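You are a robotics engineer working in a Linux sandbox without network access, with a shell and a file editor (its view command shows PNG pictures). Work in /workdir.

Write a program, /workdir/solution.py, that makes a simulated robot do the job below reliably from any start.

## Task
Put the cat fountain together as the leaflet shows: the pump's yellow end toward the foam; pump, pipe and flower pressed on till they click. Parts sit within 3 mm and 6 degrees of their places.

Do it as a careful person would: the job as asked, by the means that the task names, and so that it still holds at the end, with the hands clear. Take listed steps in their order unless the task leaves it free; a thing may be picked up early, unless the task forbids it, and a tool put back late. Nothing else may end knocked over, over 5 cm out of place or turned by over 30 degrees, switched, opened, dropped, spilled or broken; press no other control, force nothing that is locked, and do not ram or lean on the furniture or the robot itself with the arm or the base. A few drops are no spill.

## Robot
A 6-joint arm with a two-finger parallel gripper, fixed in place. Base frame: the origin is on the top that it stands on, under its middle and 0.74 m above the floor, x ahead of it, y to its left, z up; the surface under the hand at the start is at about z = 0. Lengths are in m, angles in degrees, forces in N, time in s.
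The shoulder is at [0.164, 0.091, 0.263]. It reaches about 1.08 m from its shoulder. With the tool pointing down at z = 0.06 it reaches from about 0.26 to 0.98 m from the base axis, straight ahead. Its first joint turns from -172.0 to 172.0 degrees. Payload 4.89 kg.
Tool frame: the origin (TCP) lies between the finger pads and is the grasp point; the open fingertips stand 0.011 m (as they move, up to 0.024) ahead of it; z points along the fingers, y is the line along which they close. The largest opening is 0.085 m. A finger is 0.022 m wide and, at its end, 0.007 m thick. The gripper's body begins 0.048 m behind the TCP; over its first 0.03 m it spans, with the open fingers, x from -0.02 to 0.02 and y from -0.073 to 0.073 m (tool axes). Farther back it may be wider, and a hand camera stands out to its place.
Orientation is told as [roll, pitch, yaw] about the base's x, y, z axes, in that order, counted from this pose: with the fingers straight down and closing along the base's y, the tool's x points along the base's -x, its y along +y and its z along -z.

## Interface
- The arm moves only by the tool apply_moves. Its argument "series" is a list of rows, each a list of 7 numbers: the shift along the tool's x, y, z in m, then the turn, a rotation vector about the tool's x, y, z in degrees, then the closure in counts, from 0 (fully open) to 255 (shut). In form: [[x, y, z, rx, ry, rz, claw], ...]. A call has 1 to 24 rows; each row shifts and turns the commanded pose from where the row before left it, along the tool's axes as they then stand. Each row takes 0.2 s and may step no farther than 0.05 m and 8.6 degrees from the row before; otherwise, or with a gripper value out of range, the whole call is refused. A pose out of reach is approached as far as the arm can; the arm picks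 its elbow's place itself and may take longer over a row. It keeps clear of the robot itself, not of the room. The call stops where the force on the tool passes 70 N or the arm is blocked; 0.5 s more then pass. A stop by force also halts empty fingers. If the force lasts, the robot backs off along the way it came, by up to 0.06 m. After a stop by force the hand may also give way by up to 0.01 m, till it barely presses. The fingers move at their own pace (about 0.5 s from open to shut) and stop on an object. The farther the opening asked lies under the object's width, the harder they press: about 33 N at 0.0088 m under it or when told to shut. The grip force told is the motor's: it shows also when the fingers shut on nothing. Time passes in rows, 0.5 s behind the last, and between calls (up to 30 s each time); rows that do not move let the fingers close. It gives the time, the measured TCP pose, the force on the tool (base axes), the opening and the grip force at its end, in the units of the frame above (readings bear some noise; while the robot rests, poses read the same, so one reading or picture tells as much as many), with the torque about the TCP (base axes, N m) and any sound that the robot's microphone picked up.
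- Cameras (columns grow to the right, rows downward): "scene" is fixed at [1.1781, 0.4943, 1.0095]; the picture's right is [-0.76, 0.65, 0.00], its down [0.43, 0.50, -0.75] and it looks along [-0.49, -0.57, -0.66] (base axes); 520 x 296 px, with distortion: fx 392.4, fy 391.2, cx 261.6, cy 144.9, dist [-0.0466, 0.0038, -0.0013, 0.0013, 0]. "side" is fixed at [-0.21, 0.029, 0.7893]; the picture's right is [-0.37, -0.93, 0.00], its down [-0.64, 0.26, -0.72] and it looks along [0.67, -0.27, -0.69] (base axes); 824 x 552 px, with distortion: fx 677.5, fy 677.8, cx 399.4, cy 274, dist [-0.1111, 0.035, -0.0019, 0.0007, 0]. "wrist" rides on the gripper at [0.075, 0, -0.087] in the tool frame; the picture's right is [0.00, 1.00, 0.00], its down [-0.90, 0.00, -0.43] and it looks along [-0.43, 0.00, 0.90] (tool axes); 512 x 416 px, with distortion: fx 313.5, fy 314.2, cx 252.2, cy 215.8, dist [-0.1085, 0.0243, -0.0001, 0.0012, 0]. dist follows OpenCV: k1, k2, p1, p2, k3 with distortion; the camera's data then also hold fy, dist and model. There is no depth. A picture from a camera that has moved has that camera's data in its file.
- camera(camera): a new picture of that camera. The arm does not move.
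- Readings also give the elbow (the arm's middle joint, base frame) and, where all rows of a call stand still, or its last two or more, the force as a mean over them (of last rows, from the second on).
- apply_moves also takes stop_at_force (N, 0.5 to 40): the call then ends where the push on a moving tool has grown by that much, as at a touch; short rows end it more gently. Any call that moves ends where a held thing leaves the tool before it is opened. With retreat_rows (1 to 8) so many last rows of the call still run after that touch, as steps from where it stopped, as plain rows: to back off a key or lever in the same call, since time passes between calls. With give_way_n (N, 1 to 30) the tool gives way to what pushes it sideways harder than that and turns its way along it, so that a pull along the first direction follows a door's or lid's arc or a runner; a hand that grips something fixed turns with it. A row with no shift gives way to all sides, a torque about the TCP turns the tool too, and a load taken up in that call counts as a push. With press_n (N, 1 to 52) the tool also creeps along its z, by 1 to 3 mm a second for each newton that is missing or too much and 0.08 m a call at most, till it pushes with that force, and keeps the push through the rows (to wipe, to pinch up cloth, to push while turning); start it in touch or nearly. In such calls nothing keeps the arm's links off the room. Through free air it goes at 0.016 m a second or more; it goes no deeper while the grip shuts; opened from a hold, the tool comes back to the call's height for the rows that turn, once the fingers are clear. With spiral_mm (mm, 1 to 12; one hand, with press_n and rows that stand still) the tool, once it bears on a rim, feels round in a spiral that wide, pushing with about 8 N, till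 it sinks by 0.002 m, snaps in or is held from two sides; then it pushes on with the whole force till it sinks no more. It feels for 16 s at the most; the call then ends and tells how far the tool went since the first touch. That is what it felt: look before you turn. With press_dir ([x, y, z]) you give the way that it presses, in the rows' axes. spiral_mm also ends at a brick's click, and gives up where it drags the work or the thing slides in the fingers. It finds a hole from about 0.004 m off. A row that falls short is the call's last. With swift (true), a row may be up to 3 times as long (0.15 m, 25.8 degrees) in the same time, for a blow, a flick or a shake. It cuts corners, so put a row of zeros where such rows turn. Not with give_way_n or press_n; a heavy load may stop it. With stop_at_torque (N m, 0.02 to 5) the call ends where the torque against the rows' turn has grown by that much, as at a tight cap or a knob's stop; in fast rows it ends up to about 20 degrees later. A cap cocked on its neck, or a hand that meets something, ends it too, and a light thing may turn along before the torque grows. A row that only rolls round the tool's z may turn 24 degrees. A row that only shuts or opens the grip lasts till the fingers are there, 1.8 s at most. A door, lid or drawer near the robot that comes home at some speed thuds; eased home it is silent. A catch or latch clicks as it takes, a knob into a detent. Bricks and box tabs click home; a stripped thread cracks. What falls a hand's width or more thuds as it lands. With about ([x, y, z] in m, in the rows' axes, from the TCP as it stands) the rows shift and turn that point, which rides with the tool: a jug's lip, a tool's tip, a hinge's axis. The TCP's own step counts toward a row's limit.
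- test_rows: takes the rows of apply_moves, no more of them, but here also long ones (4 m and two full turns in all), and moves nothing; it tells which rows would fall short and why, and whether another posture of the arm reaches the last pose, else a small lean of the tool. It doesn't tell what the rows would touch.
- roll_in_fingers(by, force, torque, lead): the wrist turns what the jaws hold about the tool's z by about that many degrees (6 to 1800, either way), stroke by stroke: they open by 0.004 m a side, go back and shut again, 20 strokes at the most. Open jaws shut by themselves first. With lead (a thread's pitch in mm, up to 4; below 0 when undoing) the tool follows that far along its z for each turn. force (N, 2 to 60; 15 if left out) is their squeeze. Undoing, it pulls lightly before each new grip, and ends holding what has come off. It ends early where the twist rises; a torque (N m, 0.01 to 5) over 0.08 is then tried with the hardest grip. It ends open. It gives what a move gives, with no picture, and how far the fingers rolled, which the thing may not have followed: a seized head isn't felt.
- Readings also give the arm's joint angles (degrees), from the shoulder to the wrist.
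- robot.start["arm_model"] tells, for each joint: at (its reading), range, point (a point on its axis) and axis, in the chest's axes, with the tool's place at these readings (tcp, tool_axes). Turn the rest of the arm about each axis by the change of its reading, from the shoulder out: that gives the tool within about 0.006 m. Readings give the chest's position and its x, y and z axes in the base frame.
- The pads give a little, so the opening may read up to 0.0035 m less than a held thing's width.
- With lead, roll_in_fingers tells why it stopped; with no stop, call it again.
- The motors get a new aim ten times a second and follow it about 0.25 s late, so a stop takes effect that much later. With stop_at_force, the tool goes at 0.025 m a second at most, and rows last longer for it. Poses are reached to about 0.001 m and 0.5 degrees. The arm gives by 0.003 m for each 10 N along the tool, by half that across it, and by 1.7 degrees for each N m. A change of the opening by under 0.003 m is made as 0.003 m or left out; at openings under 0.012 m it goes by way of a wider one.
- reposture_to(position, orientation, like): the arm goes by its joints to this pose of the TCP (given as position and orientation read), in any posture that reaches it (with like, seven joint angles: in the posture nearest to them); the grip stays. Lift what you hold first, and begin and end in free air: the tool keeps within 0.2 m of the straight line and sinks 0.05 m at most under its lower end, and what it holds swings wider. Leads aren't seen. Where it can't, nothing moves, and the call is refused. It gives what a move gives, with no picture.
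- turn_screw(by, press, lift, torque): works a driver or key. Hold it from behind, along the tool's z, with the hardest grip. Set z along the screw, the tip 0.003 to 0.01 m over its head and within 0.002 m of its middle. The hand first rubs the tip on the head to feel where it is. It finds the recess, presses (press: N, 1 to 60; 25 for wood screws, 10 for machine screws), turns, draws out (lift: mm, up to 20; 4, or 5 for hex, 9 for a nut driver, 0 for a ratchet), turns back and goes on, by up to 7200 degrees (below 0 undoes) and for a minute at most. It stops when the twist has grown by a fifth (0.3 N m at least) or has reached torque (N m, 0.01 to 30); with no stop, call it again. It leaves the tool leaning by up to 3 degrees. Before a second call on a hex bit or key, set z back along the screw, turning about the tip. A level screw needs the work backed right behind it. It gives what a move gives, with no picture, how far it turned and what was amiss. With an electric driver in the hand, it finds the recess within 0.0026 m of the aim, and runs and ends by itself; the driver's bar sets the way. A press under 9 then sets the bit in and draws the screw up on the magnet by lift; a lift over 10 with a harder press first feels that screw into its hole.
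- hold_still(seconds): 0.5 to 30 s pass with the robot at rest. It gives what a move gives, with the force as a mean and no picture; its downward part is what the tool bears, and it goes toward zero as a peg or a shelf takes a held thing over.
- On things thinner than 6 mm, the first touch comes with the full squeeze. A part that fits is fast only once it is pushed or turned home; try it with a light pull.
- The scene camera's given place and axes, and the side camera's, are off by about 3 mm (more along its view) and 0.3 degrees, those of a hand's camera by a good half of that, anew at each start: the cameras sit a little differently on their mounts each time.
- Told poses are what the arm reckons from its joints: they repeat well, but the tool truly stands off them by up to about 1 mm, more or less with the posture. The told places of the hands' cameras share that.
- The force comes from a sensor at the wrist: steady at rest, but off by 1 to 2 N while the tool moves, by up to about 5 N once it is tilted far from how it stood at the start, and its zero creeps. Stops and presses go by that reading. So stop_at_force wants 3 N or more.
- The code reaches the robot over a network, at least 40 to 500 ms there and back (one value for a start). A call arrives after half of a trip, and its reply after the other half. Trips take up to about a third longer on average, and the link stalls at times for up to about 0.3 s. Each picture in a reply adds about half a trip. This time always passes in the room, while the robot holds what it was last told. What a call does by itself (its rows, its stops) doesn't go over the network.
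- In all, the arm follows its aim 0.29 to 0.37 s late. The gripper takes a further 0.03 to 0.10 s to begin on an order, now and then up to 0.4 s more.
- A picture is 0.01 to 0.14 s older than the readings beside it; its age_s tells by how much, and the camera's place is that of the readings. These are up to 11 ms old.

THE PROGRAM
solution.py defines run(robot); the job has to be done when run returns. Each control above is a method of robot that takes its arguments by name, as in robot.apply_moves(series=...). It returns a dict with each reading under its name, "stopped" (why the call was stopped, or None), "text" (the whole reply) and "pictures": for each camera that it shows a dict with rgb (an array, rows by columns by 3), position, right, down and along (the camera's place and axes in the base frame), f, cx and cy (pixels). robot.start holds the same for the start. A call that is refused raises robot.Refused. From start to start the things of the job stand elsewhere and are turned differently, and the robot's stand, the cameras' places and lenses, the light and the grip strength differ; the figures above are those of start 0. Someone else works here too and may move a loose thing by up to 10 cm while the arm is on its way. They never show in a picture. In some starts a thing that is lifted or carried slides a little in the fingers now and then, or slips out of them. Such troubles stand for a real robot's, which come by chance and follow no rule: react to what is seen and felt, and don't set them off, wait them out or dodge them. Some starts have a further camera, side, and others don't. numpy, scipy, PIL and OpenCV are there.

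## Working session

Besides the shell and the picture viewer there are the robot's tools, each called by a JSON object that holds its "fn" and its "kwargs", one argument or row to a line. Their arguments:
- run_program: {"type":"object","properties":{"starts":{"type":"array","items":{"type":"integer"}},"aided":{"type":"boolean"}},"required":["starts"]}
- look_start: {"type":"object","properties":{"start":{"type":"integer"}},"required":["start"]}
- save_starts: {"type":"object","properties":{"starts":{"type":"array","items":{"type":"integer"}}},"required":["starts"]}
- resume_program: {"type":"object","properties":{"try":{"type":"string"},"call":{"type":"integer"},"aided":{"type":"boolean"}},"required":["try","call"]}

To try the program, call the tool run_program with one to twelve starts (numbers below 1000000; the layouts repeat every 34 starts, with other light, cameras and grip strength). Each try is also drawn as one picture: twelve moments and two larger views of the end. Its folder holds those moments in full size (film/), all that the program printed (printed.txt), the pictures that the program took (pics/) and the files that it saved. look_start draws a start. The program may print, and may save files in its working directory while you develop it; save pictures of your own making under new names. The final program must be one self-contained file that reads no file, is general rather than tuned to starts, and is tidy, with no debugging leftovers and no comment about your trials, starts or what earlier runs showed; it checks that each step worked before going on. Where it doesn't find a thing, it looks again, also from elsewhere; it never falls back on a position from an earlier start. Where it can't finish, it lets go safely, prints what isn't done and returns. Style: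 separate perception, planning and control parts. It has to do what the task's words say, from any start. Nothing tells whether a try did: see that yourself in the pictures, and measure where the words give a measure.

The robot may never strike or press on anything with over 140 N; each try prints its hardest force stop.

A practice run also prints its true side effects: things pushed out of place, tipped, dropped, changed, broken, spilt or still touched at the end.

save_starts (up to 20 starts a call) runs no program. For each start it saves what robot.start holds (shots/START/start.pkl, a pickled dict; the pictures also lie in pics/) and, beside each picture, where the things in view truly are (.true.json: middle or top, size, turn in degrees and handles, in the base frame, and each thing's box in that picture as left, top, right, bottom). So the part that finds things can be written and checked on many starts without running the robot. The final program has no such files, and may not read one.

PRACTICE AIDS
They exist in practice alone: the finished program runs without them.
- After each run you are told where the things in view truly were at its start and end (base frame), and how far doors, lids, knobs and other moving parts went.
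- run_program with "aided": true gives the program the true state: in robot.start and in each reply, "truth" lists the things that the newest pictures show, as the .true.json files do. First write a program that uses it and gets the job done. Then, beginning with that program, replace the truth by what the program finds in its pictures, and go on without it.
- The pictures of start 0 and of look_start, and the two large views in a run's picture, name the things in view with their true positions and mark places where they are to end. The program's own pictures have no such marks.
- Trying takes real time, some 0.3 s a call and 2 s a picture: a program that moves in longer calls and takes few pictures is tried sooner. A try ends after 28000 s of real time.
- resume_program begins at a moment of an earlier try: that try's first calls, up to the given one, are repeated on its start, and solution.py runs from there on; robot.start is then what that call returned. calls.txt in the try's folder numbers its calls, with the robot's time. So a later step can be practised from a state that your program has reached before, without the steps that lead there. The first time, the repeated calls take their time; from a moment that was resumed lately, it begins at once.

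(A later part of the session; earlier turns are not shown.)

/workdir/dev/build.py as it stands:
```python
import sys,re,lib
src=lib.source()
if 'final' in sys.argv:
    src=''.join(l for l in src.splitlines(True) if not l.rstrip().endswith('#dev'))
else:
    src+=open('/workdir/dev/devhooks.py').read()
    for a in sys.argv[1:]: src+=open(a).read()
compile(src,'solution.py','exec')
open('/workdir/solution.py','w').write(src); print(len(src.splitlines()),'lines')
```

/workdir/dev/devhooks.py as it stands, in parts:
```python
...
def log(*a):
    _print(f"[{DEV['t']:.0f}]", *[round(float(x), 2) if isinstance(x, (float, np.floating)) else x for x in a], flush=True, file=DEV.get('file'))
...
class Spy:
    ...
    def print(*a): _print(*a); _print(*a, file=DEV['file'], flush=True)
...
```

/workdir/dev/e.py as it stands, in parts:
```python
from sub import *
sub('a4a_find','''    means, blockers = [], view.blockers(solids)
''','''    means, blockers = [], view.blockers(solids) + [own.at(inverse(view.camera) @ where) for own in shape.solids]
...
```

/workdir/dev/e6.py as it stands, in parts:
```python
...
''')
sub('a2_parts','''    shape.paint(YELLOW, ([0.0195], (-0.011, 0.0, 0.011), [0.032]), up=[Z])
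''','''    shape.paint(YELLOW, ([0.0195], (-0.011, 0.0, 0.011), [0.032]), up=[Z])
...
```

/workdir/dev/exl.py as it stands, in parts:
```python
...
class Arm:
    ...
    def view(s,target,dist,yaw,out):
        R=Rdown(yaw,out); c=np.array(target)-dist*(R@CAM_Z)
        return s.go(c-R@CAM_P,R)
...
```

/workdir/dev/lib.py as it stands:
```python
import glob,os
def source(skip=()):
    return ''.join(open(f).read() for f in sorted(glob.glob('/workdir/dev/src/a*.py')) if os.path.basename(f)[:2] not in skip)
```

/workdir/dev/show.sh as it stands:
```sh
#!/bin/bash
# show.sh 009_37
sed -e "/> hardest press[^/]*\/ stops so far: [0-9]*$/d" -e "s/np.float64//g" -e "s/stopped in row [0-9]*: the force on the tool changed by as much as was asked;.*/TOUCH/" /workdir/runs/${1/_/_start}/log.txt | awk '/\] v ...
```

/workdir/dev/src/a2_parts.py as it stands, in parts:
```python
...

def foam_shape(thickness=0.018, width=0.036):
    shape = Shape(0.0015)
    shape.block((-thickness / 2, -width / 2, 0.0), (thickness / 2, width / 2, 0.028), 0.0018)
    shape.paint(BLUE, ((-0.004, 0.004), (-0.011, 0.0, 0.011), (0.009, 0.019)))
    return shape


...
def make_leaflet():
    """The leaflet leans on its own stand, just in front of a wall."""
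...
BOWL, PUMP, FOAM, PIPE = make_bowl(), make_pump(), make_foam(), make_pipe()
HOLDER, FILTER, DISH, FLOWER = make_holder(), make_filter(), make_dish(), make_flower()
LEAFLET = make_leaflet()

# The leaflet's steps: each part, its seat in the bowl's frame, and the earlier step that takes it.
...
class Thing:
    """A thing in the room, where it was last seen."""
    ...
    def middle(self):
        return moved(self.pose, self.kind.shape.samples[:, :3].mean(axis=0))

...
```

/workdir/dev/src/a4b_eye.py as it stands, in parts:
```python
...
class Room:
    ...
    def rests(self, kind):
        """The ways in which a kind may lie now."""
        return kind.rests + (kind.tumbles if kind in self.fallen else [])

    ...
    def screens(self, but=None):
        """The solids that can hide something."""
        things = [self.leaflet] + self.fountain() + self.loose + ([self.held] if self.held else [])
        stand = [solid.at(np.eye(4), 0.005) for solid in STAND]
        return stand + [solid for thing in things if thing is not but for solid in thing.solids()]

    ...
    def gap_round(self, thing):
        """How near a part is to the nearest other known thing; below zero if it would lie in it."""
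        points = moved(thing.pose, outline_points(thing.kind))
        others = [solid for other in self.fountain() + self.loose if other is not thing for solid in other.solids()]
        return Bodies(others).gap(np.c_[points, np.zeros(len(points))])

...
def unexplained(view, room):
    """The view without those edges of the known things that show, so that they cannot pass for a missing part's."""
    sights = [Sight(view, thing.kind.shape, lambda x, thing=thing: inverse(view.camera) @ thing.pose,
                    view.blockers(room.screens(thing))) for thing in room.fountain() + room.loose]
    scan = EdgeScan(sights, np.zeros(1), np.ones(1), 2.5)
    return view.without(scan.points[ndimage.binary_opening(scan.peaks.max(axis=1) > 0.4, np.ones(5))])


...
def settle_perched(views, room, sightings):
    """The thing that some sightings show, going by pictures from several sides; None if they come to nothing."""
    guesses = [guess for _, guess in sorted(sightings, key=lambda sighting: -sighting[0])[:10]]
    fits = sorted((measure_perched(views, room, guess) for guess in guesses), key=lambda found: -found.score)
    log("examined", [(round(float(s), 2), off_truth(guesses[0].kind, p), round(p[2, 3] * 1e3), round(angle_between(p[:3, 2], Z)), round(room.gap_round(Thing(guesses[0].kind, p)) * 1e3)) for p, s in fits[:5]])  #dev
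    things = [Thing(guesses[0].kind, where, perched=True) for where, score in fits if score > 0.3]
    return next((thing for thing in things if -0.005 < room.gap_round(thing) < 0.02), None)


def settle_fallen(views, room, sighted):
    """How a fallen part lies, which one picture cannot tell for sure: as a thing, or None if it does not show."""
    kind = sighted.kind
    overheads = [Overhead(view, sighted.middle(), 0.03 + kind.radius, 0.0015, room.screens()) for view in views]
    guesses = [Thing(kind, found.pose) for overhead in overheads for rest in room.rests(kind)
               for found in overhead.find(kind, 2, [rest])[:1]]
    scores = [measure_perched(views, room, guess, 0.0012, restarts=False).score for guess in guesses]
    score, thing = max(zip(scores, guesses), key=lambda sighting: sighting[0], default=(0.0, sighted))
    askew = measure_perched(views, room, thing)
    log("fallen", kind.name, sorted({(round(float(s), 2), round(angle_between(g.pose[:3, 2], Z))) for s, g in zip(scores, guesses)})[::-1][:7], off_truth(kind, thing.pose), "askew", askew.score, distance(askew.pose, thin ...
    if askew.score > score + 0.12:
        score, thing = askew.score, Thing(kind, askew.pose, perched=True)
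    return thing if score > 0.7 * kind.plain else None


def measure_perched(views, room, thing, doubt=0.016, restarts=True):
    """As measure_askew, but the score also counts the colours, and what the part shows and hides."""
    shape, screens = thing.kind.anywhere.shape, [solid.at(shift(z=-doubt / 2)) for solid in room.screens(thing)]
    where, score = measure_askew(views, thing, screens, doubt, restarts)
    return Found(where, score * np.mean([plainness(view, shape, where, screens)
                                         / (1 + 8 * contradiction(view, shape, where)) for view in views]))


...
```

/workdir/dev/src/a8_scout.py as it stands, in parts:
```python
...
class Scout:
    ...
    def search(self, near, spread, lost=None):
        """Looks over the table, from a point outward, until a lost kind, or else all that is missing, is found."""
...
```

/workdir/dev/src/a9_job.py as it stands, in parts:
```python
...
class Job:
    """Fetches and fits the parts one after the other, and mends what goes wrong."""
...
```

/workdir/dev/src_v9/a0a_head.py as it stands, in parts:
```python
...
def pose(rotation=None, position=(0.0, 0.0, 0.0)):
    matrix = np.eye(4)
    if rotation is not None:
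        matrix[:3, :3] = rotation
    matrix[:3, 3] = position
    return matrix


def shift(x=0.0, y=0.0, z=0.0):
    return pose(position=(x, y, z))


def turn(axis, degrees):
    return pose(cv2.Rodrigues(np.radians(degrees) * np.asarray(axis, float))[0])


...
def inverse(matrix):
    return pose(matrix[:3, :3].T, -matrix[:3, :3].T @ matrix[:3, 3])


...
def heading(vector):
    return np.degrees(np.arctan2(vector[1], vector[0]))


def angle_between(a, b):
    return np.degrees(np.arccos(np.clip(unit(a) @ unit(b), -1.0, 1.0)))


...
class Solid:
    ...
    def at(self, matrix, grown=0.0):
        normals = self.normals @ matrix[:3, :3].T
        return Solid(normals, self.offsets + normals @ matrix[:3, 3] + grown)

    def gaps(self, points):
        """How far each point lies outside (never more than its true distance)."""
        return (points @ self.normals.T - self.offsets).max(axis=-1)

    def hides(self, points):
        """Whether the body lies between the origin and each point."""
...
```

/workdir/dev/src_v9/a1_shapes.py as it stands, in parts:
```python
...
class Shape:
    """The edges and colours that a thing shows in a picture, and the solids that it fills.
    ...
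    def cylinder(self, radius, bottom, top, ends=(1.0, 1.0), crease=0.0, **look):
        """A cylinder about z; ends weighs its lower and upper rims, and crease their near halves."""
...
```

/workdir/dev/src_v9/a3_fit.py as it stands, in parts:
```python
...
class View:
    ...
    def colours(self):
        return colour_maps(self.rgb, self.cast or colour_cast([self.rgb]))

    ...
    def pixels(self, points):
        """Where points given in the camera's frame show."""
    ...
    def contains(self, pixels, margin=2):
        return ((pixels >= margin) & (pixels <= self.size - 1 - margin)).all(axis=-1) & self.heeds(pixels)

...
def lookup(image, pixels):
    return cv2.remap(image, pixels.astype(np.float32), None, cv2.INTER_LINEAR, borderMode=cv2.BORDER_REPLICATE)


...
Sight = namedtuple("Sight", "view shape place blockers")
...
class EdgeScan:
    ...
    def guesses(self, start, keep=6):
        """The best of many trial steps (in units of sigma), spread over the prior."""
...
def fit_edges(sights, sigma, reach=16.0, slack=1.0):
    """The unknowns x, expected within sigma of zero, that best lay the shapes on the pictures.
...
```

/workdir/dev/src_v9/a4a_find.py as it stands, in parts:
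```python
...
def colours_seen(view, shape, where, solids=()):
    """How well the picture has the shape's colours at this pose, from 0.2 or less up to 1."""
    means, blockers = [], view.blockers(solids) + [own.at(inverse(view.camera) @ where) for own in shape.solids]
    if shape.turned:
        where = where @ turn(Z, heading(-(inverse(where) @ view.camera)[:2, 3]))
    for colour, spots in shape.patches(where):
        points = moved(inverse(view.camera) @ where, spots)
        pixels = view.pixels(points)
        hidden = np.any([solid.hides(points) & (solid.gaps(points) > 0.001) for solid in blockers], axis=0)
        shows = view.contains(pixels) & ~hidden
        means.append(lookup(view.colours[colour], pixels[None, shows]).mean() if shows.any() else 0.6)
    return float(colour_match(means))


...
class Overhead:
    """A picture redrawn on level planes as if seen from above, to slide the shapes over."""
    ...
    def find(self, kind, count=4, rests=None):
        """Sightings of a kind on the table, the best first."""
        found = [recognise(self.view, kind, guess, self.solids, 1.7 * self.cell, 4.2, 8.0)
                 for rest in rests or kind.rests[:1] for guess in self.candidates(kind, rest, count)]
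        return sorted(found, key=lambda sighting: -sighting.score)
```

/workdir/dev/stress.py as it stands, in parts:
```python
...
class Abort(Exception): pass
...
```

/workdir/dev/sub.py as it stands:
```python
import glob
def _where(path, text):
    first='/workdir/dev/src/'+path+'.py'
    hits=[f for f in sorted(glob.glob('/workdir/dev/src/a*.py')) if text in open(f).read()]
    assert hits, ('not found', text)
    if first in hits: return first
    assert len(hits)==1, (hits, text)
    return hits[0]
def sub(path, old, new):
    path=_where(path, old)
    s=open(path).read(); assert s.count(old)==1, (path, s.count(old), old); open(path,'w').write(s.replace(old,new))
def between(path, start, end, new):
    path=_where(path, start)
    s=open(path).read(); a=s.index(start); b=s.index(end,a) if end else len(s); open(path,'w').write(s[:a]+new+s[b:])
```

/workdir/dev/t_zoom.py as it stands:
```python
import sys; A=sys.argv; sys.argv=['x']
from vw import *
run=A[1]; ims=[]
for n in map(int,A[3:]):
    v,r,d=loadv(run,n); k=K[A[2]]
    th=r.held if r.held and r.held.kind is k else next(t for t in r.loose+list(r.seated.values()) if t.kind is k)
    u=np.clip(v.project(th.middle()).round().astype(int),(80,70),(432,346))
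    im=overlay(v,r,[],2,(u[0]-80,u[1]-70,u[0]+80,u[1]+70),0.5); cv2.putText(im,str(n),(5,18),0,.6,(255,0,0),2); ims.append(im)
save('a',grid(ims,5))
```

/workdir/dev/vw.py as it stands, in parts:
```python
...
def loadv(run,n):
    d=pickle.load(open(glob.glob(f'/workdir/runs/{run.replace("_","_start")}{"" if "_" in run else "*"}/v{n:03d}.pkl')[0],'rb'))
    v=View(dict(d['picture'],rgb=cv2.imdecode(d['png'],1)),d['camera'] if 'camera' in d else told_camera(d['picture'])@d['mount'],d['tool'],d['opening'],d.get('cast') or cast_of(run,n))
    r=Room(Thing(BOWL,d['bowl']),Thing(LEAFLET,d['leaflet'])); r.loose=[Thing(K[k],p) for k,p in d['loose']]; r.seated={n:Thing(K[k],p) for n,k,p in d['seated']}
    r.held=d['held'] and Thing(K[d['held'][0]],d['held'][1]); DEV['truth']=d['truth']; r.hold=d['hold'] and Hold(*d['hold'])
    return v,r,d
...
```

```bash
cd /workdir/dev; ./show.sh 043_60 | cut -c1-230 | sed -n 1,90p; python3 t_zoom.py 043_60 pump 21 22 23 24 25; cat t_fallen2.py | head -60
```

```text
[0] landmarks 0.49 0.82 None
v1 [10] bowl [0.31, 0.26, 0.25, 0.16] None
v2 [16] bowl [0.7, 0.48, 0.46] None
v3 [26] bowl [0.72, 0.57, 0.51] None
v4 [32] bowl [0.63, 0.5, 0.42, 0.31] None
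[32] mount [ 0.25 -2.64  3.3 ] [-0.04 -0.03 -0.02] [(0.7071107388652705), (0.5201992384081066)] None
[32] cast -0.03 0.04
v5 [36] spot [('foam', 0.79, None), ('pipe', 0.57, None), ('pipe', 0.29, None), ('pipe', 0.27, None), ('pipe', 0.25, None), ('pipe', 0.22, None), ('holder', 0.68, None), ('filter', 0.71, None), ('dish', 0.32, None), ('dish', 0.31,
[36] missing ['pump', 'filter', 'dish', 'flower'] 0.13
v6 [45] spot [('foam', 0.78, None), ('pipe', 0.28, None), ('pipe', 0.26, None), ('pipe', 0.21, None), ('pipe', 0.21, None), ('pipe', 0.21, None), ('pipe', 0.2, None), ('pipe', 0.19, None), ('dish', 0.65, None), ('pump', 0.71, None
[45] missing ['filter', 'flower'] 0.13
v7 [55] leaflet [-7.06  7.46  0.21] 0.89 44
[55] spot [('pipe', 0.33, None), ('pipe', 0.32, None), ('pipe', 0.28, None), ('pipe', 0.27, None), ('pipe', 0.26, None), ('pipe', 0.23, None), ('holder', 0.71, None), ('filter', 0.83, None), ('filter', 0.65, None), ('dish', 0.31, 
[55] missing [] 0.13
pump: there is no way to take the part there
v8 [66] leaflet [ 0.33 -0.51  0.15] 0.86 68
[66] lying dish 0.78 None 0.7
[66] spot [('pump', 0.72, None)]
[66] missing [] 0.13
pump: there is no way to take the part there
v9 [70] leaflet [ 0.15 -0.11  0.01] 0.86 92
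[70] lying dish 0.78 None 0.25
[70] lying foam 0.65 None 1.51
[70] spot [('pump', 0.72, None)]
[70] missing [] 0.13
[70] PLAN pump True 0.75 15.0 15.0
v10 [77] lying pump 0.69 None 0.39
v11 [80] lying pump 0.65 None 0.88
[87] gripped 0.05 0.05 32.4
v12 [89] held pump fast [-0.67  0.3   0.07] [ 0.03 -0.04  0.02] [0.64 0.63 0.63 0.63 0.65]
[89] DROP plan {'pump': 'p', 'foam': 'p', 'pipe': 'p', 'first filter': 'p', 'second filter': 't', 'flower': 't'}
[92] DROP over dish
[92] DROP pump p [ 0.89 -0.41  0.07] 0.32 from bowl [ 0.39 -0.18]
pump: stress drop
v13 [99] leaflet [0.16 0.02 0.02] 0.81 122
[99] lying dish 0.82 None 0.46
[99] spot [('pump', 0.42, None), ('pump', 0.41, None), ('pump', 0.37, None), ('pump', 0.34, None)]
[99] missing [] 0.13
v14 [112] lying pump 0.43 None 23.68
v15 [122] lying pump 0.55 None 0.15
v16 [126] lying pump 0.49 None 0.86
[126] fallen pump [(0.51, 90), (0.1, 159), (0.09, 180), (0.08, 180), (0.08, 90), (0.06, 180), (0.05, 159)] None askew 0.45 0.45 0.77
[126] PLAN pump False 2.73 15.02 15.0
v17 [138] lying pump 0.55 None 1.68
v18 [141] lying pump 0.44 None 1.29
[148] gripped 0.04 0.04 33.1
v19 [150] held pump fast [0.35 0.06 0.21] [-0.04 -0.1   0.07] [0.57 0.57 0.57 0.63 0.65]
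v20 [156] held pump slid-sag [-0.31  0.19  1.63] [0.   0.36 0.35] [0.64 0.65 0.65 0.73 0.74]
[162]    > TOUCH
v21 [169] lying dish 0.31 None 2.52
[169] lying foam 0.84 None 2.93
[169] lying filter 0.76 None 0.36
[169] lying pump 0.52 None 0.6
v22 [177] lying holder 0.69 None 0.57
[177] lying filter 0.54 None 0.81
[177] lying pump 0.4 None 33.27
v23 [183] lying filter 0.63 None 0.91
[183] lying filter 0.88 None 0.08
[183] lying pump 0.55 None 32.67
[183] fallen pump [(0.49, 90), (0.45, 90), (0.09, 90), (0.08, 180), (0.07, 90), (0.06, 180), (0.06, 151)] None askew 0.49 0.22 0.51
[183] PLAN pump False 2.89 44.99 45.0
v24 [204] lying pump 0.7 None 0.58
v25 [207] lying pump 0.68 None 1.25
[214] gripped 0.04 0.04 33.0
v26 [217] held pump fast [-0.32  0.11  0.22] [-0.04 -0.02  0.01] [0.73 0.74 0.72 0.73 0.76]
v27 [225] held pump fast [-0.25  0.1  -0.13] [-0.    0.11  0.06] [0.7  0.72 0.7  0.73 0.76]
[229]    > TOUCH
v28 [235] lying holder 0.57 None 1.1
[235] lying filter 0.56 None 0.4
[235] lying pump 0.21 None 4.25
v29 [242] lying dish 0.39 None 1.89
[242] lying filter 0.8 None 0.5
[242] lying pump 0.44 None 5.6
v30 [248] lying filter 0.87 None 0.85
[248] lying pump 0.47 None 6.49
[248] fallen pump [(0.53, 180), (0.33, 0), (0.32, 0), (0.3, 151), (0.29, 151), (0.28, 159), (0.26, 90)] None askew 0.53 0.56 0.39
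[248] PLAN pump False 5.08 44.99 45.0
v31 [269] lying pump 0.7 None 0.46
v32 [272] lying pump 0.71 None 0.26
[279] gripped 0.05 0.05 32.4
v33 [281] held pump fast [0.8  0.04 0.13] [-0.02  0.23  0.16] [0.77 0.78 0.76 0.79 0.8 ]
v34 [292] held pump fast [-0.04  0.02  0.41] [-0.07  0.04 -0.07] [0.67 0.62 0.62 0.66 0.68]
[297]    > TOUCH
v35 [306] lying filter 0.79 None 1.0
[306] lying pump 0.69 None 0.96
v36 [315] lying holder 0.73 None 1.1
[315] lying pipe 0.67 None 1.33
[315] lying pump 0.18 None 0.7
v37 [320] lying filter 0.67 None 1.5
[320] lying flower 0.51 None 1.64
import sys,time,re,os; sys.argv=['x']
from vw import *
# upright parts, seen in search views and confirm views of ordinary runs
for run in ('035_110','038_126','038_131','035_115','035_108','038_124'):
    L=open(glob.glob('/workdir/runs/'+run.replace('_','_start'))[0]+'/log.txt').read().splitlines()
    for kind in (PUMP,FOAM,FILTER,FLOWER):
        n=None
        for l in L:
            m=re.search(r'\] view (\d+) (\S+)',l)
            if m: n=int(m[1]); lab=m[2]
            if f'lying {kind.name}' in l and lab.startswith('confirm'): break
        v,room,_=loadv(run,n+1); c=[t for t in room.loose if t.kind is kind]
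        if not c: continue
        th=min(c,key=lambda t:np.linalg.norm(t.middle()-v.tool[:3,3]))
        vs=[loadv(run,n)[0]]
        for k in range(5,n):
            w,_,d=loadv(run,k)
            if d['label'].startswith('look_at') and share_seen(w,kind.shape,th.pose,room.screens(th))>0.8 and np.linalg.norm(w.camera[:3,3]-th.middle())<0.5: vs.append(w)
        room.fallen.add(kind); room.loose.remove(th)
        print(run,len(vs[:3]),end=' '); r=settle_fallen([unexplained(v,room) for v in vs[:3]],room,th)
```

View /workdir/dev/a.png

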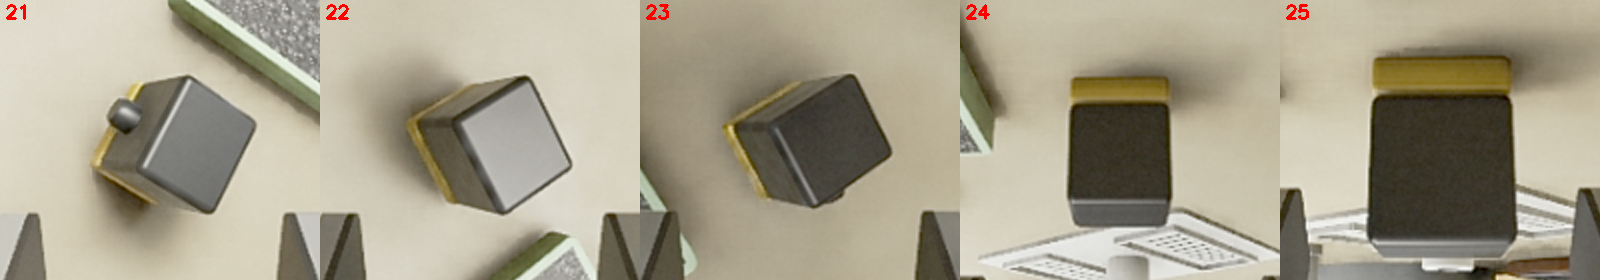

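```bash
cd /workdir/dev; cat vw.py | head -50; grep -l "fallen pump" /workdir/runs/*/log.txt; grep -h "fallen pump" /workdir/runs/*/log.txt | sed -e 's/np.float64//g' | cut -c1-150
```

```text
import lib,sys,glob,pickle; exec(lib.source()); exec(open('/workdir/dev/devhooks.py').read())
from vis import gam,grid,save
K={k.name:k for k in (BOWL,PUMP,FOAM,PIPE,HOLDER,FILTER,DISH,FLOWER,LEAFLET)}
CAST={}
def cast_of(run,n):
    if n<5: return None
    if run not in CAST: CAST[run]=colour_cast([loadv(run,i)[0].rgb for i in range(1,5)])
    return CAST[run]
def loadv(run,n):
    d=pickle.load(open(glob.glob(f'/workdir/runs/{run.replace("_","_start")}{"" if "_" in run else "*"}/v{n:03d}.pkl')[0],'rb'))
    v=View(dict(d['picture'],rgb=cv2.imdecode(d['png'],1)),d['camera'] if 'camera' in d else told_camera(d['picture'])@d['mount'],d['tool'],d['opening'],d.get('cast') or cast_of(run,n))
    r=Room(Thing(BOWL,d['bowl']),Thing(LEAFLET,d['leaflet'])); r.loose=[Thing(K[k],p) for k,p in d['loose']]; r.seated={n:Thing(K[k],p) for n,k,p in d['seated']}
    r.held=d['held'] and Thing(K[d['held'][0]],d['held'][1]); DEV['truth']=d['truth']; r.hold=d['hold'] and Hold(*d['hold'])
    return v,r,d
def overlay(v,r,things,f=1.5,box=None,g=0.7):
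    im=cv2.resize(gam(v.rgb,g),None,fx=f,fy=f,interpolation=cv2.INTER_CUBIC)
    for t in things:
        place=inverse(v.camera)@t.pose; i,p=t.kind.shape.visible(place,v.blockers(r.screens(t)))
        for u in v.pixels(moved(place,p)):
            if np.abs(u).max()<2000: cv2.circle(im,tuple(np.rint(((u+0.5)*f-0.5)*8).astype(int)),7,(255,0,0) if t is not r.held else (255,0,255),-1,cv2.LINE_AA,3)
    if box: im=im[int(box[1]*f):int(box[3]*f),int(box[0]*f):int(box[2]*f)]
    return np.ascontiguousarray(im)
if __name__=='__main__':
    ims=[]; f=float(sys.argv[2])
    for n in map(int,sys.argv[3:]):
        v,r,d=loadv(sys.argv[1],n); im=overlay(v,r,r.fountain()+r.loose+([r.held] if r.held else []),f)
        cv2.putText(im,f"{n} {d['label']}",(5,18),0,.6,(255,255,0),2); ims.append(im)
    save('a',grid(ims,max(1,int(1600/(512*f)))))
/workdir/runs/042_start120/log.txt
/workdir/runs/043_start55/log.txt
/workdir/runs/043_start60/log.txt
/workdir/runs/043_start65/log.txt
[266] fallen pump [(0.59, 180), (0.37, 0), (0.36, 0), (0.33, 159), (0.29, 90), (0.27, 159), (0.27, 151)] None askew 0.6 0.57 2.36
[321] fallen pump [(0.59, 90), (0.35, 0), (0.27, 180), (0.26, 180), (0.24, 90), (0.21, 151), (0.2, 159)] None askew 0.6 0.49 1.79
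[374] fallen pump [(0.47, 90), (0.45, 90), (0.44, 90), (0.32, 0), (0.31, 0), (0.25, 180), (0.23, 180)] None askew 0.47 0.34 1.39
[438] fallen pump [(0.64, 0), (0.32, 180), (0.26, 159), (0.23, 151), (0.22, 151), (0.2, 159), (0.2, 90)] None askew 0.65 1.32 2.49
[181] fallen pump [(0.63, 0), (0.35, 90), (0.33, 90), (0.31, 180), (0.3, 180), (0.29, 159), (0.23, 151)] None askew 0.64 0.45 2.07
[126] fallen pump [(0.51, 90), (0.1, 159), (0.09, 180), (0.08, 180), (0.08, 90), (0.06, 180), (0.05, 159)] None askew 0.45 0.45 0.77
[183] fallen pump [(0.49, 90), (0.45, 90), (0.09, 90), (0.08, 180), (0.07, 90), (0.06, 180), (0.06, 151)] None askew 0.49 0.22 0.51
[248] fallen pump [(0.53, 180), (0.33, 0), (0.32, 0), (0.3, 151), (0.29, 151), (0.28, 159), (0.26, 90)] None askew 0.53 0.56 0.39
[320] fallen pump [(0.48, 90), (0.46, 90), (0.33, 151), (0.33, 0), (0.32, 151), (0.31, 180), (0.31, 0)] None askew 0.48 0.26 0.94
[256] fallen pump [(0.71, 0), (0.4, 90), (0.39, 90), (0.35, 180), (0.34, 180), (0.32, 159), (0.28, 151)] None askew 0.71 0.64 1.51
```

```bash
cd /workdir/dev; cat > t_noz2.py <<'EOF'
import sys,re; sys.argv=['x']
from vw import *
import __main__ as M
cases=[]
for run in ('042_120','043_55','043_60','043_65'):
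    L=open(glob.glob('/workdir/runs/'+run.replace('_','_start'))[0]+'/log.txt').read().splitlines(); ns=[]
    for l in L:
        m=re.search(r'\] view (\d+) ',l)
        if m: ns.append(int(m[1]))
        if 'fallen pump' in l: cases.append((run,ns[-3:]))
def trial(run,ns):
    vs=[loadv(run,n)[0] for n in ns]; _,room,_=loadv(run,ns[-1])
    th=[t for t in room.loose if t.kind is PUMP][0]; room.loose.remove(th); room.fallen.add(PUMP)
    vs=[unexplained(v,room) for v in vs]
    ohs=[Overhead(v,th.middle(),0.03+PUMP.radius,0.0015,room.screens()) for v in vs]
    gs=[Thing(PUMP,f.pose) for o in ohs for rest in room.rests(PUMP) for f in o.find(PUMP,2,[rest])[:1]]
    sc=[measure_perched(vs,room,g,0.0012,restarts=False).score for g in gs]
    out={}
    for s,g in sorted(zip(sc,gs),key=lambda a:a[0]):
        out[(round(angle_between(g.pose[:3,2],Z)/10)*10, round(heading(g.pose[:2,2])/30)*30 if abs(g.pose[2,2])<0.5 else 0, round(g.pose[2,0]))]=round(float(s),2)
    return sorted(out.items(),key=lambda a:-a[1])[:4]
if __name__=='__main__':
    for run,ns in cases: print(run,ns,trial(run,ns))
EOF
time python3 t_noz2.py; cp -r src src_v10
python3 - <<'EOF'
from sub import *
sub('a4a_find','''    means, blockers = [], view.blockers(solids) + [own.at(inverse(view.camera) @ where) for own in shape.solids]
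''','''    def hidden(points, blockers):
        return np.any([solid.hides(points) & (solid.gaps(points) > 0.001) for solid in blockers], axis=0)

    means, own = [], [solid.at(inverse(view.camera) @ where) for solid in shape.solids]
    blockers = view.blockers(solids) + own
''')
sub('a4a_find','''        hidden = np.any([solid.hides(points) & (solid.gaps(points) > 0.001) for solid in blockers], axis=0)
        shows = view.contains(pixels) & ~hidden
        means.append(lookup(view.colours[colour], pixels[None, shows]).mean() if shows.any() else 0.6)
''','''        shows = view.contains(pixels) & ~hidden(points, blockers)
        if shows.any():
            means.append(lookup(view.colours[colour], pixels[None, shows]).mean())
        elif not hidden(points, own).all():
            means.append(0.6)
''')
EOF
echo after; python3 t_noz2.py
```

```text
042_120 [17, 18, 19] [((180, 0, 0), 0.59), ((0, 0, 0), 0.37), ((160, 0, 0), 0.33), ((90, 60, -1), 0.29)]
042_120 [24, 25, 26] [((90, 150, 0), 0.59), ((0, 0, 0), 0.35), ((180, 0, 0), 0.27), ((90, -30, 0), 0.24)]
042_120 [31, 32, 33] [((90, 150, 0), 0.47), ((90, -30, 0), 0.45), ((0, 0, 0), 0.32), ((180, 0, 0), 0.25)]
042_120 [38, 39, 40] [((0, 0, 0), 0.64), ((180, 0, 0), 0.32), ((160, 0, 0), 0.26), ((150, 0, 0), 0.23)]
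043_55 [21, 22, 23] [((0, 0, 0), 0.63), ((90, -90, 0), 0.35), ((90, 90, 0), 0.33), ((180, 0, 0), 0.31)]
043_60 [14, 15, 16] [((90, -90, -1), 0.51), ((160, 0, 0), 0.1), ((180, 0, 0), 0.09), ((90, -90, 1), 0.08)]
043_60 [21, 22, 23] [((90, -30, -1), 0.49), ((90, 150, -1), 0.45), ((90, 150, 1), 0.09), ((90, -30, 1), 0.09)]
043_60 [28, 29, 30] [((180, 0, 0), 0.53), ((0, 0, 0), 0.33), ((150, 0, 0), 0.3), ((160, 0, 0), 0.29)]
043_60 [35, 36, 37] [((90, -30, 0), 0.48), ((90, 150, 0), 0.46), ((0, 0, 0), 0.33), ((150, 0, 0), 0.32)]
043_65 [27, 28, 29] [((0, 0, 0), 0.71), ((90, -60, 0), 0.4), ((180, 0, 0), 0.35), ((160, 0, 0), 0.32)]
after
042_120 [17, 18, 19] [((180, 0, 0), 0.59), ((0, 0, 0), 0.37), ((160, 0, 0), 0.33), ((90, 60, -1), 0.33)]
042_120 [24, 25, 26] [((90, 150, 0), 0.66), ((0, 0, 0), 0.35), ((180, 0, 0), 0.27), ((90, -30, 0), 0.24)]
042_120 [31, 32, 33] [((90, -30, 0), 0.59), ((90, 150, 0), 0.52), ((0, 0, 0), 0.32), ((180, 0, 0), 0.25)]
042_120 [38, 39, 40] [((0, 0, 0), 0.64), ((180, 0, 0), 0.32), ((90, 150, 0), 0.28), ((160, 0, 0), 0.26)]
043_55 [21, 22, 23] [((0, 0, 0), 0.63), ((90, 90, 0), 0.43), ((90, -90, 0), 0.39), ((180, 0, 0), 0.31)]
043_60 [14, 15, 16] [((90, -90, -1), 0.57), ((160, 0, 0), 0.1), ((90, -90, 1), 0.1), ((180, 0, 0), 0.09)]
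043_60 [21, 22, 23] [((90, 150, -1), 0.56), ((90, -30, -1), 0.55), ((90, 150, 1), 0.11), ((90, -30, 1), 0.1)]
043_60 [28, 29, 30] [((180, 0, 0), 0.53), ((0, 0, 0), 0.33), ((150, 0, 0), 0.3), ((90, -120, 0), 0.3)]
043_60 [35, 36, 37] [((90, 150, 0), 0.57), ((90, -30, 0), 0.55), ((0, 0, 0), 0.33), ((150, 0, 0), 0.32)]
043_65 [27, 28, 29] [((0, 0, 0), 0.71), ((90, -60, 0), 0.44), ((180, 0, 0), 0.35), ((160, 0, 0), 0.32)]
real	0m52.087s
user	1m39.573s
sys	0m0.870s
```

```bash
cd /workdir/dev; python3 t_zoom.py 042_120 pump 24 25 26 31 32 33; cp a.png b.png; python3 t_zoom.py 043_60 pump 14 15 16 35 36 37; python3 - <<'EOF'
import cv2,numpy as np
a,b=cv2.imread('a.png'),cv2.imread('b.png'); w=max(a.shape[1],b.shape[1])
pad=lambda i: cv2.copyMakeBorder(i,0,0,0,w-i.shape[1],cv2.BORDER_CONSTANT)
cv2.imwrite('c.png',np.vstack([pad(b),pad(a)]))
EOF
./show.sh 042_120 | grep -E "PLAN|fallen" | cut -c1-120;  ./show.sh 043_60 | grep -E "PLAN pump|fallen" | cut -c1-120
```

```text
[203] PLAN pump False 0.66 28.98 0.0
[266] fallen pump [(0.59, 180), (0.37, 0), (0.36, 0), (0.33, 159), (0.29, 90), (0.27, 159), (0.27, 151)] None askew 0.6 
[266] PLAN pump False 4.78 55.01 35.0
[321] fallen pump [(0.59, 90), (0.35, 0), (0.27, 180), (0.26, 180), (0.24, 90), (0.21, 151), (0.2, 159)] None askew 0.6 
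[321] PLAN pump False 5.9 29.98 60.0
[374] fallen pump [(0.47, 90), (0.45, 90), (0.44, 90), (0.32, 0), (0.31, 0), (0.25, 180), (0.23, 180)] None askew 0.47 0
[374] PLAN pump False 5.89 30.0 60.0
[438] fallen pump [(0.64, 0), (0.32, 180), (0.26, 159), (0.23, 151), (0.22, 151), (0.2, 159), (0.2, 90)] None askew 0.65
[438] PLAN pump True 0.32 5.04 5.0
[70] PLAN pump True 0.75 15.0 15.0
[126] fallen pump [(0.51, 90), (0.1, 159), (0.09, 180), (0.08, 180), (0.08, 90), (0.06, 180), (0.05, 159)] None askew 0.
[126] PLAN pump False 2.73 15.02 15.0
[183] fallen pump [(0.49, 90), (0.45, 90), (0.09, 90), (0.08, 180), (0.07, 90), (0.06, 180), (0.06, 151)] None askew 0.4
[183] PLAN pump False 2.89 44.99 45.0
[248] fallen pump [(0.53, 180), (0.33, 0), (0.32, 0), (0.3, 151), (0.29, 151), (0.28, 159), (0.26, 90)] None askew 0.53 
[248] PLAN pump False 5.08 44.99 45.0
[320] fallen pump [(0.48, 90), (0.46, 90), (0.33, 151), (0.33, 0), (0.32, 151), (0.31, 180), (0.31, 0)] None askew 0.48 
[320] PLAN pump False 3.18 49.99 40.0
```

View /workdir/dev/c.png

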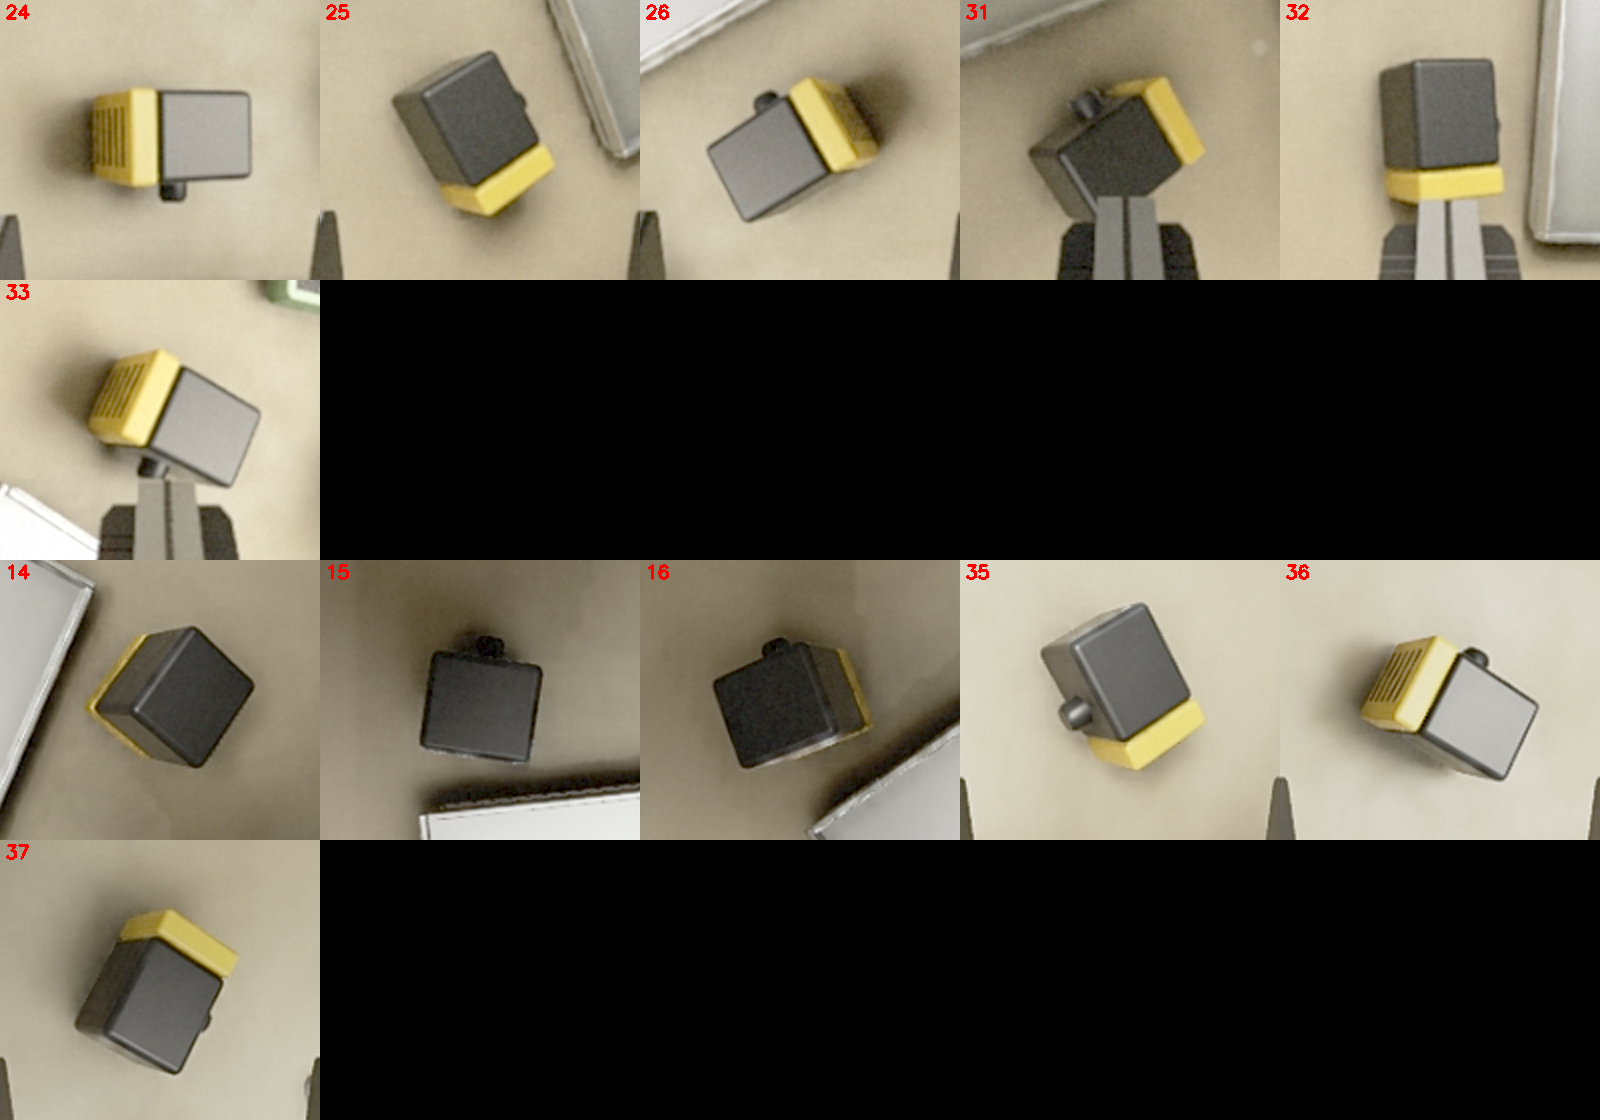

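```bash
cd /workdir/dev; cp src_v10/a4a_find.py src/a4a_find.py; cat > t_noz3.py <<'EOF'
import sys,re; sys.argv=['x']
from t_noz2 import *
def nozzle_shape(crease):
    shape=Shape(0.001); shape.cylinder(0.0055,0.032,0.04,ends=(0,1),crease=crease); shape.solids=PUMP.shape.solids
    return shape
for run,ns in cases:
    vs=[loadv(run,n)[0] for n in ns]; _,room,_=loadv(run,ns[-1])
    th=[t for t in room.loose if t.kind is PUMP][0]; room.loose.remove(th); room.fallen.add(PUMP)
    vs=[unexplained(v,room) for v in vs]
    t=settle_fallen(vs,room,th)
    p=measure_perched(vs,room,t,0.0012,restarts=False).pose
    for crease in (0,0.5):
      out=[]
      for roll in (0,180):
        where=p@shift(z=0.016)@turn(X,roll)@shift(z=-0.016)
        sights=[Sight(v,nozzle_shape(crease),lambda x,v=v:inverse(v.camera)@where@shift(*x),v.blockers(room.screens())) for v in vs]
        f=fit_edges(sights,(0.0005,0.0005,0.0005),4.0,1.3)
        out.append((round(heading(where[:2,2])),round(where[2,2],1),round(float(f.score),2),f.count))
      print(run,ns,crease,out)
EOF
python3 t_noz3.py 2>&1 | grep -v fallen | sed -e 's/np.float64//g'
```

```text
042_120 [17, 18, 19] 0 [(-88, (-1.0), 0.0, 0), (92, (1.0), 0.01, 91)]
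042_120 [17, 18, 19] 0.5 [(-88, (-1.0), 0.0, 0), (92, (1.0), 0.01, 132)]
042_120 [24, 25, 26] 0 [(151, (0.0), 0.57, 69), (-29, (-0.0), 0.06, 87)]
042_120 [24, 25, 26] 0.5 [(151, (0.0), 0.57, 69), (-29, (-0.0), 0.06, 114)]
042_120 [31, 32, 33] 0 [(154, (0.0), 0.36, 44), (-26, (-0.0), 0.06, 53)]
042_120 [31, 32, 33] 0.5 [(154, (0.0), 0.32, 57), (-26, (-0.0), 0.1, 67)]
042_120 [38, 39, 40] 0 [(-129, (1.0), 0.28, 92), (51, (-1.0), 0.0, 0)]
042_120 [38, 39, 40] 0.5 [(-129, (1.0), 0.27, 132), (51, (-1.0), 0.0, 0)]
043_55 [21, 22, 23] 0 [(17, (1.0), 0.29, 92), (-163, (-1.0), 0.0, 0)]
043_55 [21, 22, 23] 0.5 [(17, (1.0), 0.26, 132), (-163, (-1.0), 0.0, 0)]
043_60 [14, 15, 16] 0 [(-98, (0.0), 0.36, 58), (82, (-0.0), 0.06, 85)]
043_60 [14, 15, 16] 0.5 [(-98, (0.0), 0.36, 58), (82, (-0.0), 0.07, 111)]
043_60 [21, 22, 23] 0 [(-30, (-0.0), 0.09, 59), (150, (0.0), 0.53, 51)]
043_60 [21, 22, 23] 0.5 [(-30, (-0.0), 0.12, 85), (150, (0.0), 0.48, 65)]
043_60 [28, 29, 30] 0 [(115, (-1.0), 0.0, 0), (-65, (1.0), 0.0, 90)]
043_60 [28, 29, 30] 0.5 [(115, (-1.0), 0.0, 0), (-65, (1.0), 0.0, 132)]
043_60 [35, 36, 37] 0 [(-29, (-0.0), 0.11, 74), (151, (0.0), 0.58, 70)]
043_60 [35, 36, 37] 0.5 [(-29, (-0.0), 0.13, 100), (151, (0.0), 0.54, 84)]
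043_65 [27, 28, 29] 0 [(53, (1.0), 0.46, 91), (-127, (-1.0), 0.0, 0)]
043_65 [27, 28, 29] 0.5 [(53, (1.0), 0.41, 132), (-127, (-1.0), 0.0, 0)]
```

```bash
cd /workdir/dev; python3 - <<'EOF'
from sub import *
sub('a2_parts','''def foam_shape(thickness''','''def nozzle_shape(pump):
    """The pump's nozzle alone, which its body may hide."""
    shape = Shape(0.001)
    shape.cylinder(0.0055, 0.032, 0.04, ends=(0, 1))
    shape.solids = pump.shape.solids
    return shape


def foam_shape(thickness''')
sub('a2_parts','''LEAFLET = make_leaflet()
''','''LEAFLET, NOZZLE = make_leaflet(), nozzle_shape(PUMP)
''')
sub('a4b_eye','''    things = [Thing(guesses[0].kind, where, perched=True) for where, score in fits if score > 0.3]
    return next((thing for thing in things if -0.005 < room.gap_round(thing) < 0.02), None)
''','''    things = [Thing(guesses[0].kind, where, perched=True) for where, score in fits if score > 0.3]
    return next((going_by_nozzle(views, thing) for thing in things if -0.005 < room.gap_round(thing) < 0.02), None)
''')
sub('a4b_eye','''    return thing if score > 0.7 * kind.plain else None
''','''    return going_by_nozzle(views, thing) if score > 0.7 * kind.plain else None


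def going_by_nozzle(views, thing):
    """A pump on its side or end has much the same outline when rolled half round, so its nozzle decides."""
    def score(where):
        sights = [Sight(view, NOZZLE, lambda x, eye=inverse(view.camera): eye @ where @ shift(*x), view.blockers())
                  for view in views]
        return fit_edges(sights, np.full(3, 0.0008), 6.0, 1.3).score

    if thing.kind is not PUMP or abs(thing.pose[2, 2]) > 0.7:
        return thing
    rolled = thing.pose @ shift(z=0.016) @ turn(X, 180) @ shift(z=-0.016)
    log("nozzle", score(thing.pose), score(rolled))  #dev
    return replace(thing, pose=max(thing.pose, rolled, key=score))
''')
EOF
cat > t_noz4.py <<'EOF'
import sys,re; sys.argv=['x']
from t_noz2 import *
for run,ns in cases:
    vs=[loadv(run,n)[0] for n in ns]; _,room,_=loadv(run,ns[-1])
    th=[t for t in room.loose if t.kind is PUMP][0]; room.loose.remove(th); room.fallen.add(PUMP)
    t=settle_fallen([unexplained(v,room) for v in vs],room,th)
    print(run,ns,round(heading(t.pose[:2,2])),round(t.pose[2,2],1), 'z',round(t.middle()[2],4))
EOF
python3 t_noz4.py 2>&1 | grep -v fallen | sed -e 's/np.float64//g'; cat st_c.py; cat stress.py | head -80
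```

```text
042_120 [17, 18, 19] -148 -1.0 z 0.0222
[0] nozzle 0.58 0.06
042_120 [24, 25, 26] 151 0.0 z 0.0178
[0] nozzle 0.42 0.06
042_120 [31, 32, 33] 154 0.0 z 0.018
042_120 [38, 39, 40] -94 1.0 z 0.0175
043_55 [21, 22, 23] 27 1.0 z 0.0176
[0] nozzle 0.36 0.06
043_60 [14, 15, 16] -98 0.0 z 0.019
[0] nozzle 0.11 0.59
043_60 [21, 22, 23] 150 -0.0 z 0.019
043_60 [28, 29, 30] 163 -1.0 z 0.0222
[0] nozzle 0.15 0.61
043_60 [35, 36, 37] 151 -0.0 z 0.0179
043_65 [27, 28, 29] 85 1.0 z 0.0177
SEED=2; SHARE=(0.15,0.85); CAP=26
MODES={'pump':'p','foam':'p','pipe':'p','first filter':'p','second filter':'t','flower':'t'}


# ---- stress harness
_insert = Job.insert
ST = dict(rng=None, n={}, t0=None, kind=None)
class Abort(Exception): pass
def stress_insert(self, step, planned):
    arm, room, scout, kind = self.arm, self.room, self.scout, step.kind
    if ST['rng'] is None:
        ST['rng'] = np.random.default_rng(int(abs(room.bowl.pose[0, 3]) * 1e7) + SEED)
        ST['modes'] = MODES(ST['rng']) if callable(MODES) else MODES
        log('DROP plan', ST['modes'])
    rng, n = ST['rng'], ST['n'].get(step.name, 0)
    modes = ST['modes'].get(step.name, '')
    if ST['t0']: print('recovered', step.name, 'after', round(DEV['t'] - ST['t0']))
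    ST['t0'] = None
    if n >= len(modes):
        return _insert(self, step, planned)
    ST['n'][step.name] = n + 1
    space = scout.space()
    if modes[n] == 'r':
        goal = plan_peek(space, kind, raised(planned, hover_height(kind, planned)), room.hold)
        route = space.route(arm.aim, goal)
        k = max(1, int(len(route) * rng.uniform(*SHARE)))
        while k > 22:
            arm.follow(route[:k - 12]); route = route[k - 12:]; k = 12
        arm._send(route[:k])
    elif modes[n] in 'pb':
        others = [t for t in room.loose]
        for i in range(400):
            w = np.array([t.kind.radius + kind.radius for t in others]) ** 2
            perch = room.bowl if modes[n] == 'b' or not others else others[rng.choice(len(others), p=w / w.sum())]
            pts = outline_points(perch.kind); lim = np.abs(pts[:, :2]).max(axis=0) + 0.3 * kind.radius
            spot = moved(perch.pose, (*rng.uniform(-lim, lim), 0))[:2]
            held = arm.tool @ inverse(room.hold.tool)
            if perch is room.bowl: held = between(held, planned, rng.uniform(0.5, 1.0))
            where = turn(Z, rng.uniform(-40, 40)) @ pose(held[:3, :3]); where[:2, 3] = spot - moved(where, outline_points(kind).mean(axis=0))[:2]
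            where = raised(where, 0.07 - moved(where, outline_points(kind))[:, 2].min())
            while where[2, 3] < 0.2 and space.clearance(where @ room.hold.tool) < 0.02: where = raised(where, 0.005)
            tool = where @ room.hold.tool
            if where[2, 3] < 0.2 and (route := space.route(arm.aim, tool)):
                arm.follow(route); log('DROP over', perch.kind.name); break
    else:
        sites = stopovers(kind, kind.rests[0], room.held.pose, room.obstacles(), room.spots())[:40]
        pts = outline_points(kind)
        for i in range(4000):
            spot = sites[rng.integers(len(sites))].where[:2, 3]
            R = Rotation.random(random_state=rng).as_matrix()
            if R[2, 2] > (-0.3 if modes[n] == 'f' else 0.5) + i / 4000: continue
            where = pose(R, (*spot, 0.0)); where[:3, 3] -= moved(where, pts.mean(axis=0)) - (*spot, 0)
            where = raised(where, rng.uniform(0.02, 0.08) - moved(where, pts)[:, 2].min())
            tool = where @ room.hold.tool
            if space.clearance(tool) > 0.012 and Space(room.obstacles(), WIDEST).clearance(tool) > 0.012:
                route = space.route(arm.aim, tool)
                if route:
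                    arm.follow(route); break
    held = arm.tool @ inverse(room.hold.tool)
    log('DROP', step.name, modes[n], held[:3, 3], angle_between(held[:3, 2], Z), 'from bowl', (inverse(room.bowl.pose) @ held)[:2, 3])
    arm.set_opening(min(WIDEST, room.hold.width + 0.02))
    arm.wait()
    room.held.pose = self.origin = held
    self.abandon()
    ST.update(t0=DEV['t'], kind=kind, scout=scout, n0=DEV['n'], at=held[:3, 3])
    raise Setback("stress drop")
Job.insert = stress_insert
_shoot = Scout.shoot
def shoot(self):
    if ST['t0'] and DEV['n'] - ST['n0'] > CAP and not self.room.held:
        ST['t0'] = None; tools = []
        c = np.array(min(DEV['truth'][ST['kind'].name][:2], key=lambda t: np.linalg.norm(np.array(t['centre']) - ST['at']))['centre'])
        log('DROP failed', c)
        for _ in range(3):
            if v := self.look_at(c, 0.2 + ST['kind'].radius, None, tools, 25): tools.append(v.tool)
        raise Abort()
    return _shoot(self)
Scout.shoot = shoot
_run2 = run
def run(robot):
    try: _run2(robot)
    except Abort: print('ABORTED')
```

```bash
cd /workdir/dev; cat > st_d.py <<'EOF'
SEED=7; SHARE=(0.15,0.85); CAP=30
MODES={'pump':'tt'}
_carry = Job.carry_out
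def carry_out(self, step):
    if step.name == 'foam': raise Abort()
    return _carry(self, step)
Job.carry_out = carry_out
EOF
python3 build.py stress.py st_d.py
```

```text
2542 lines
```

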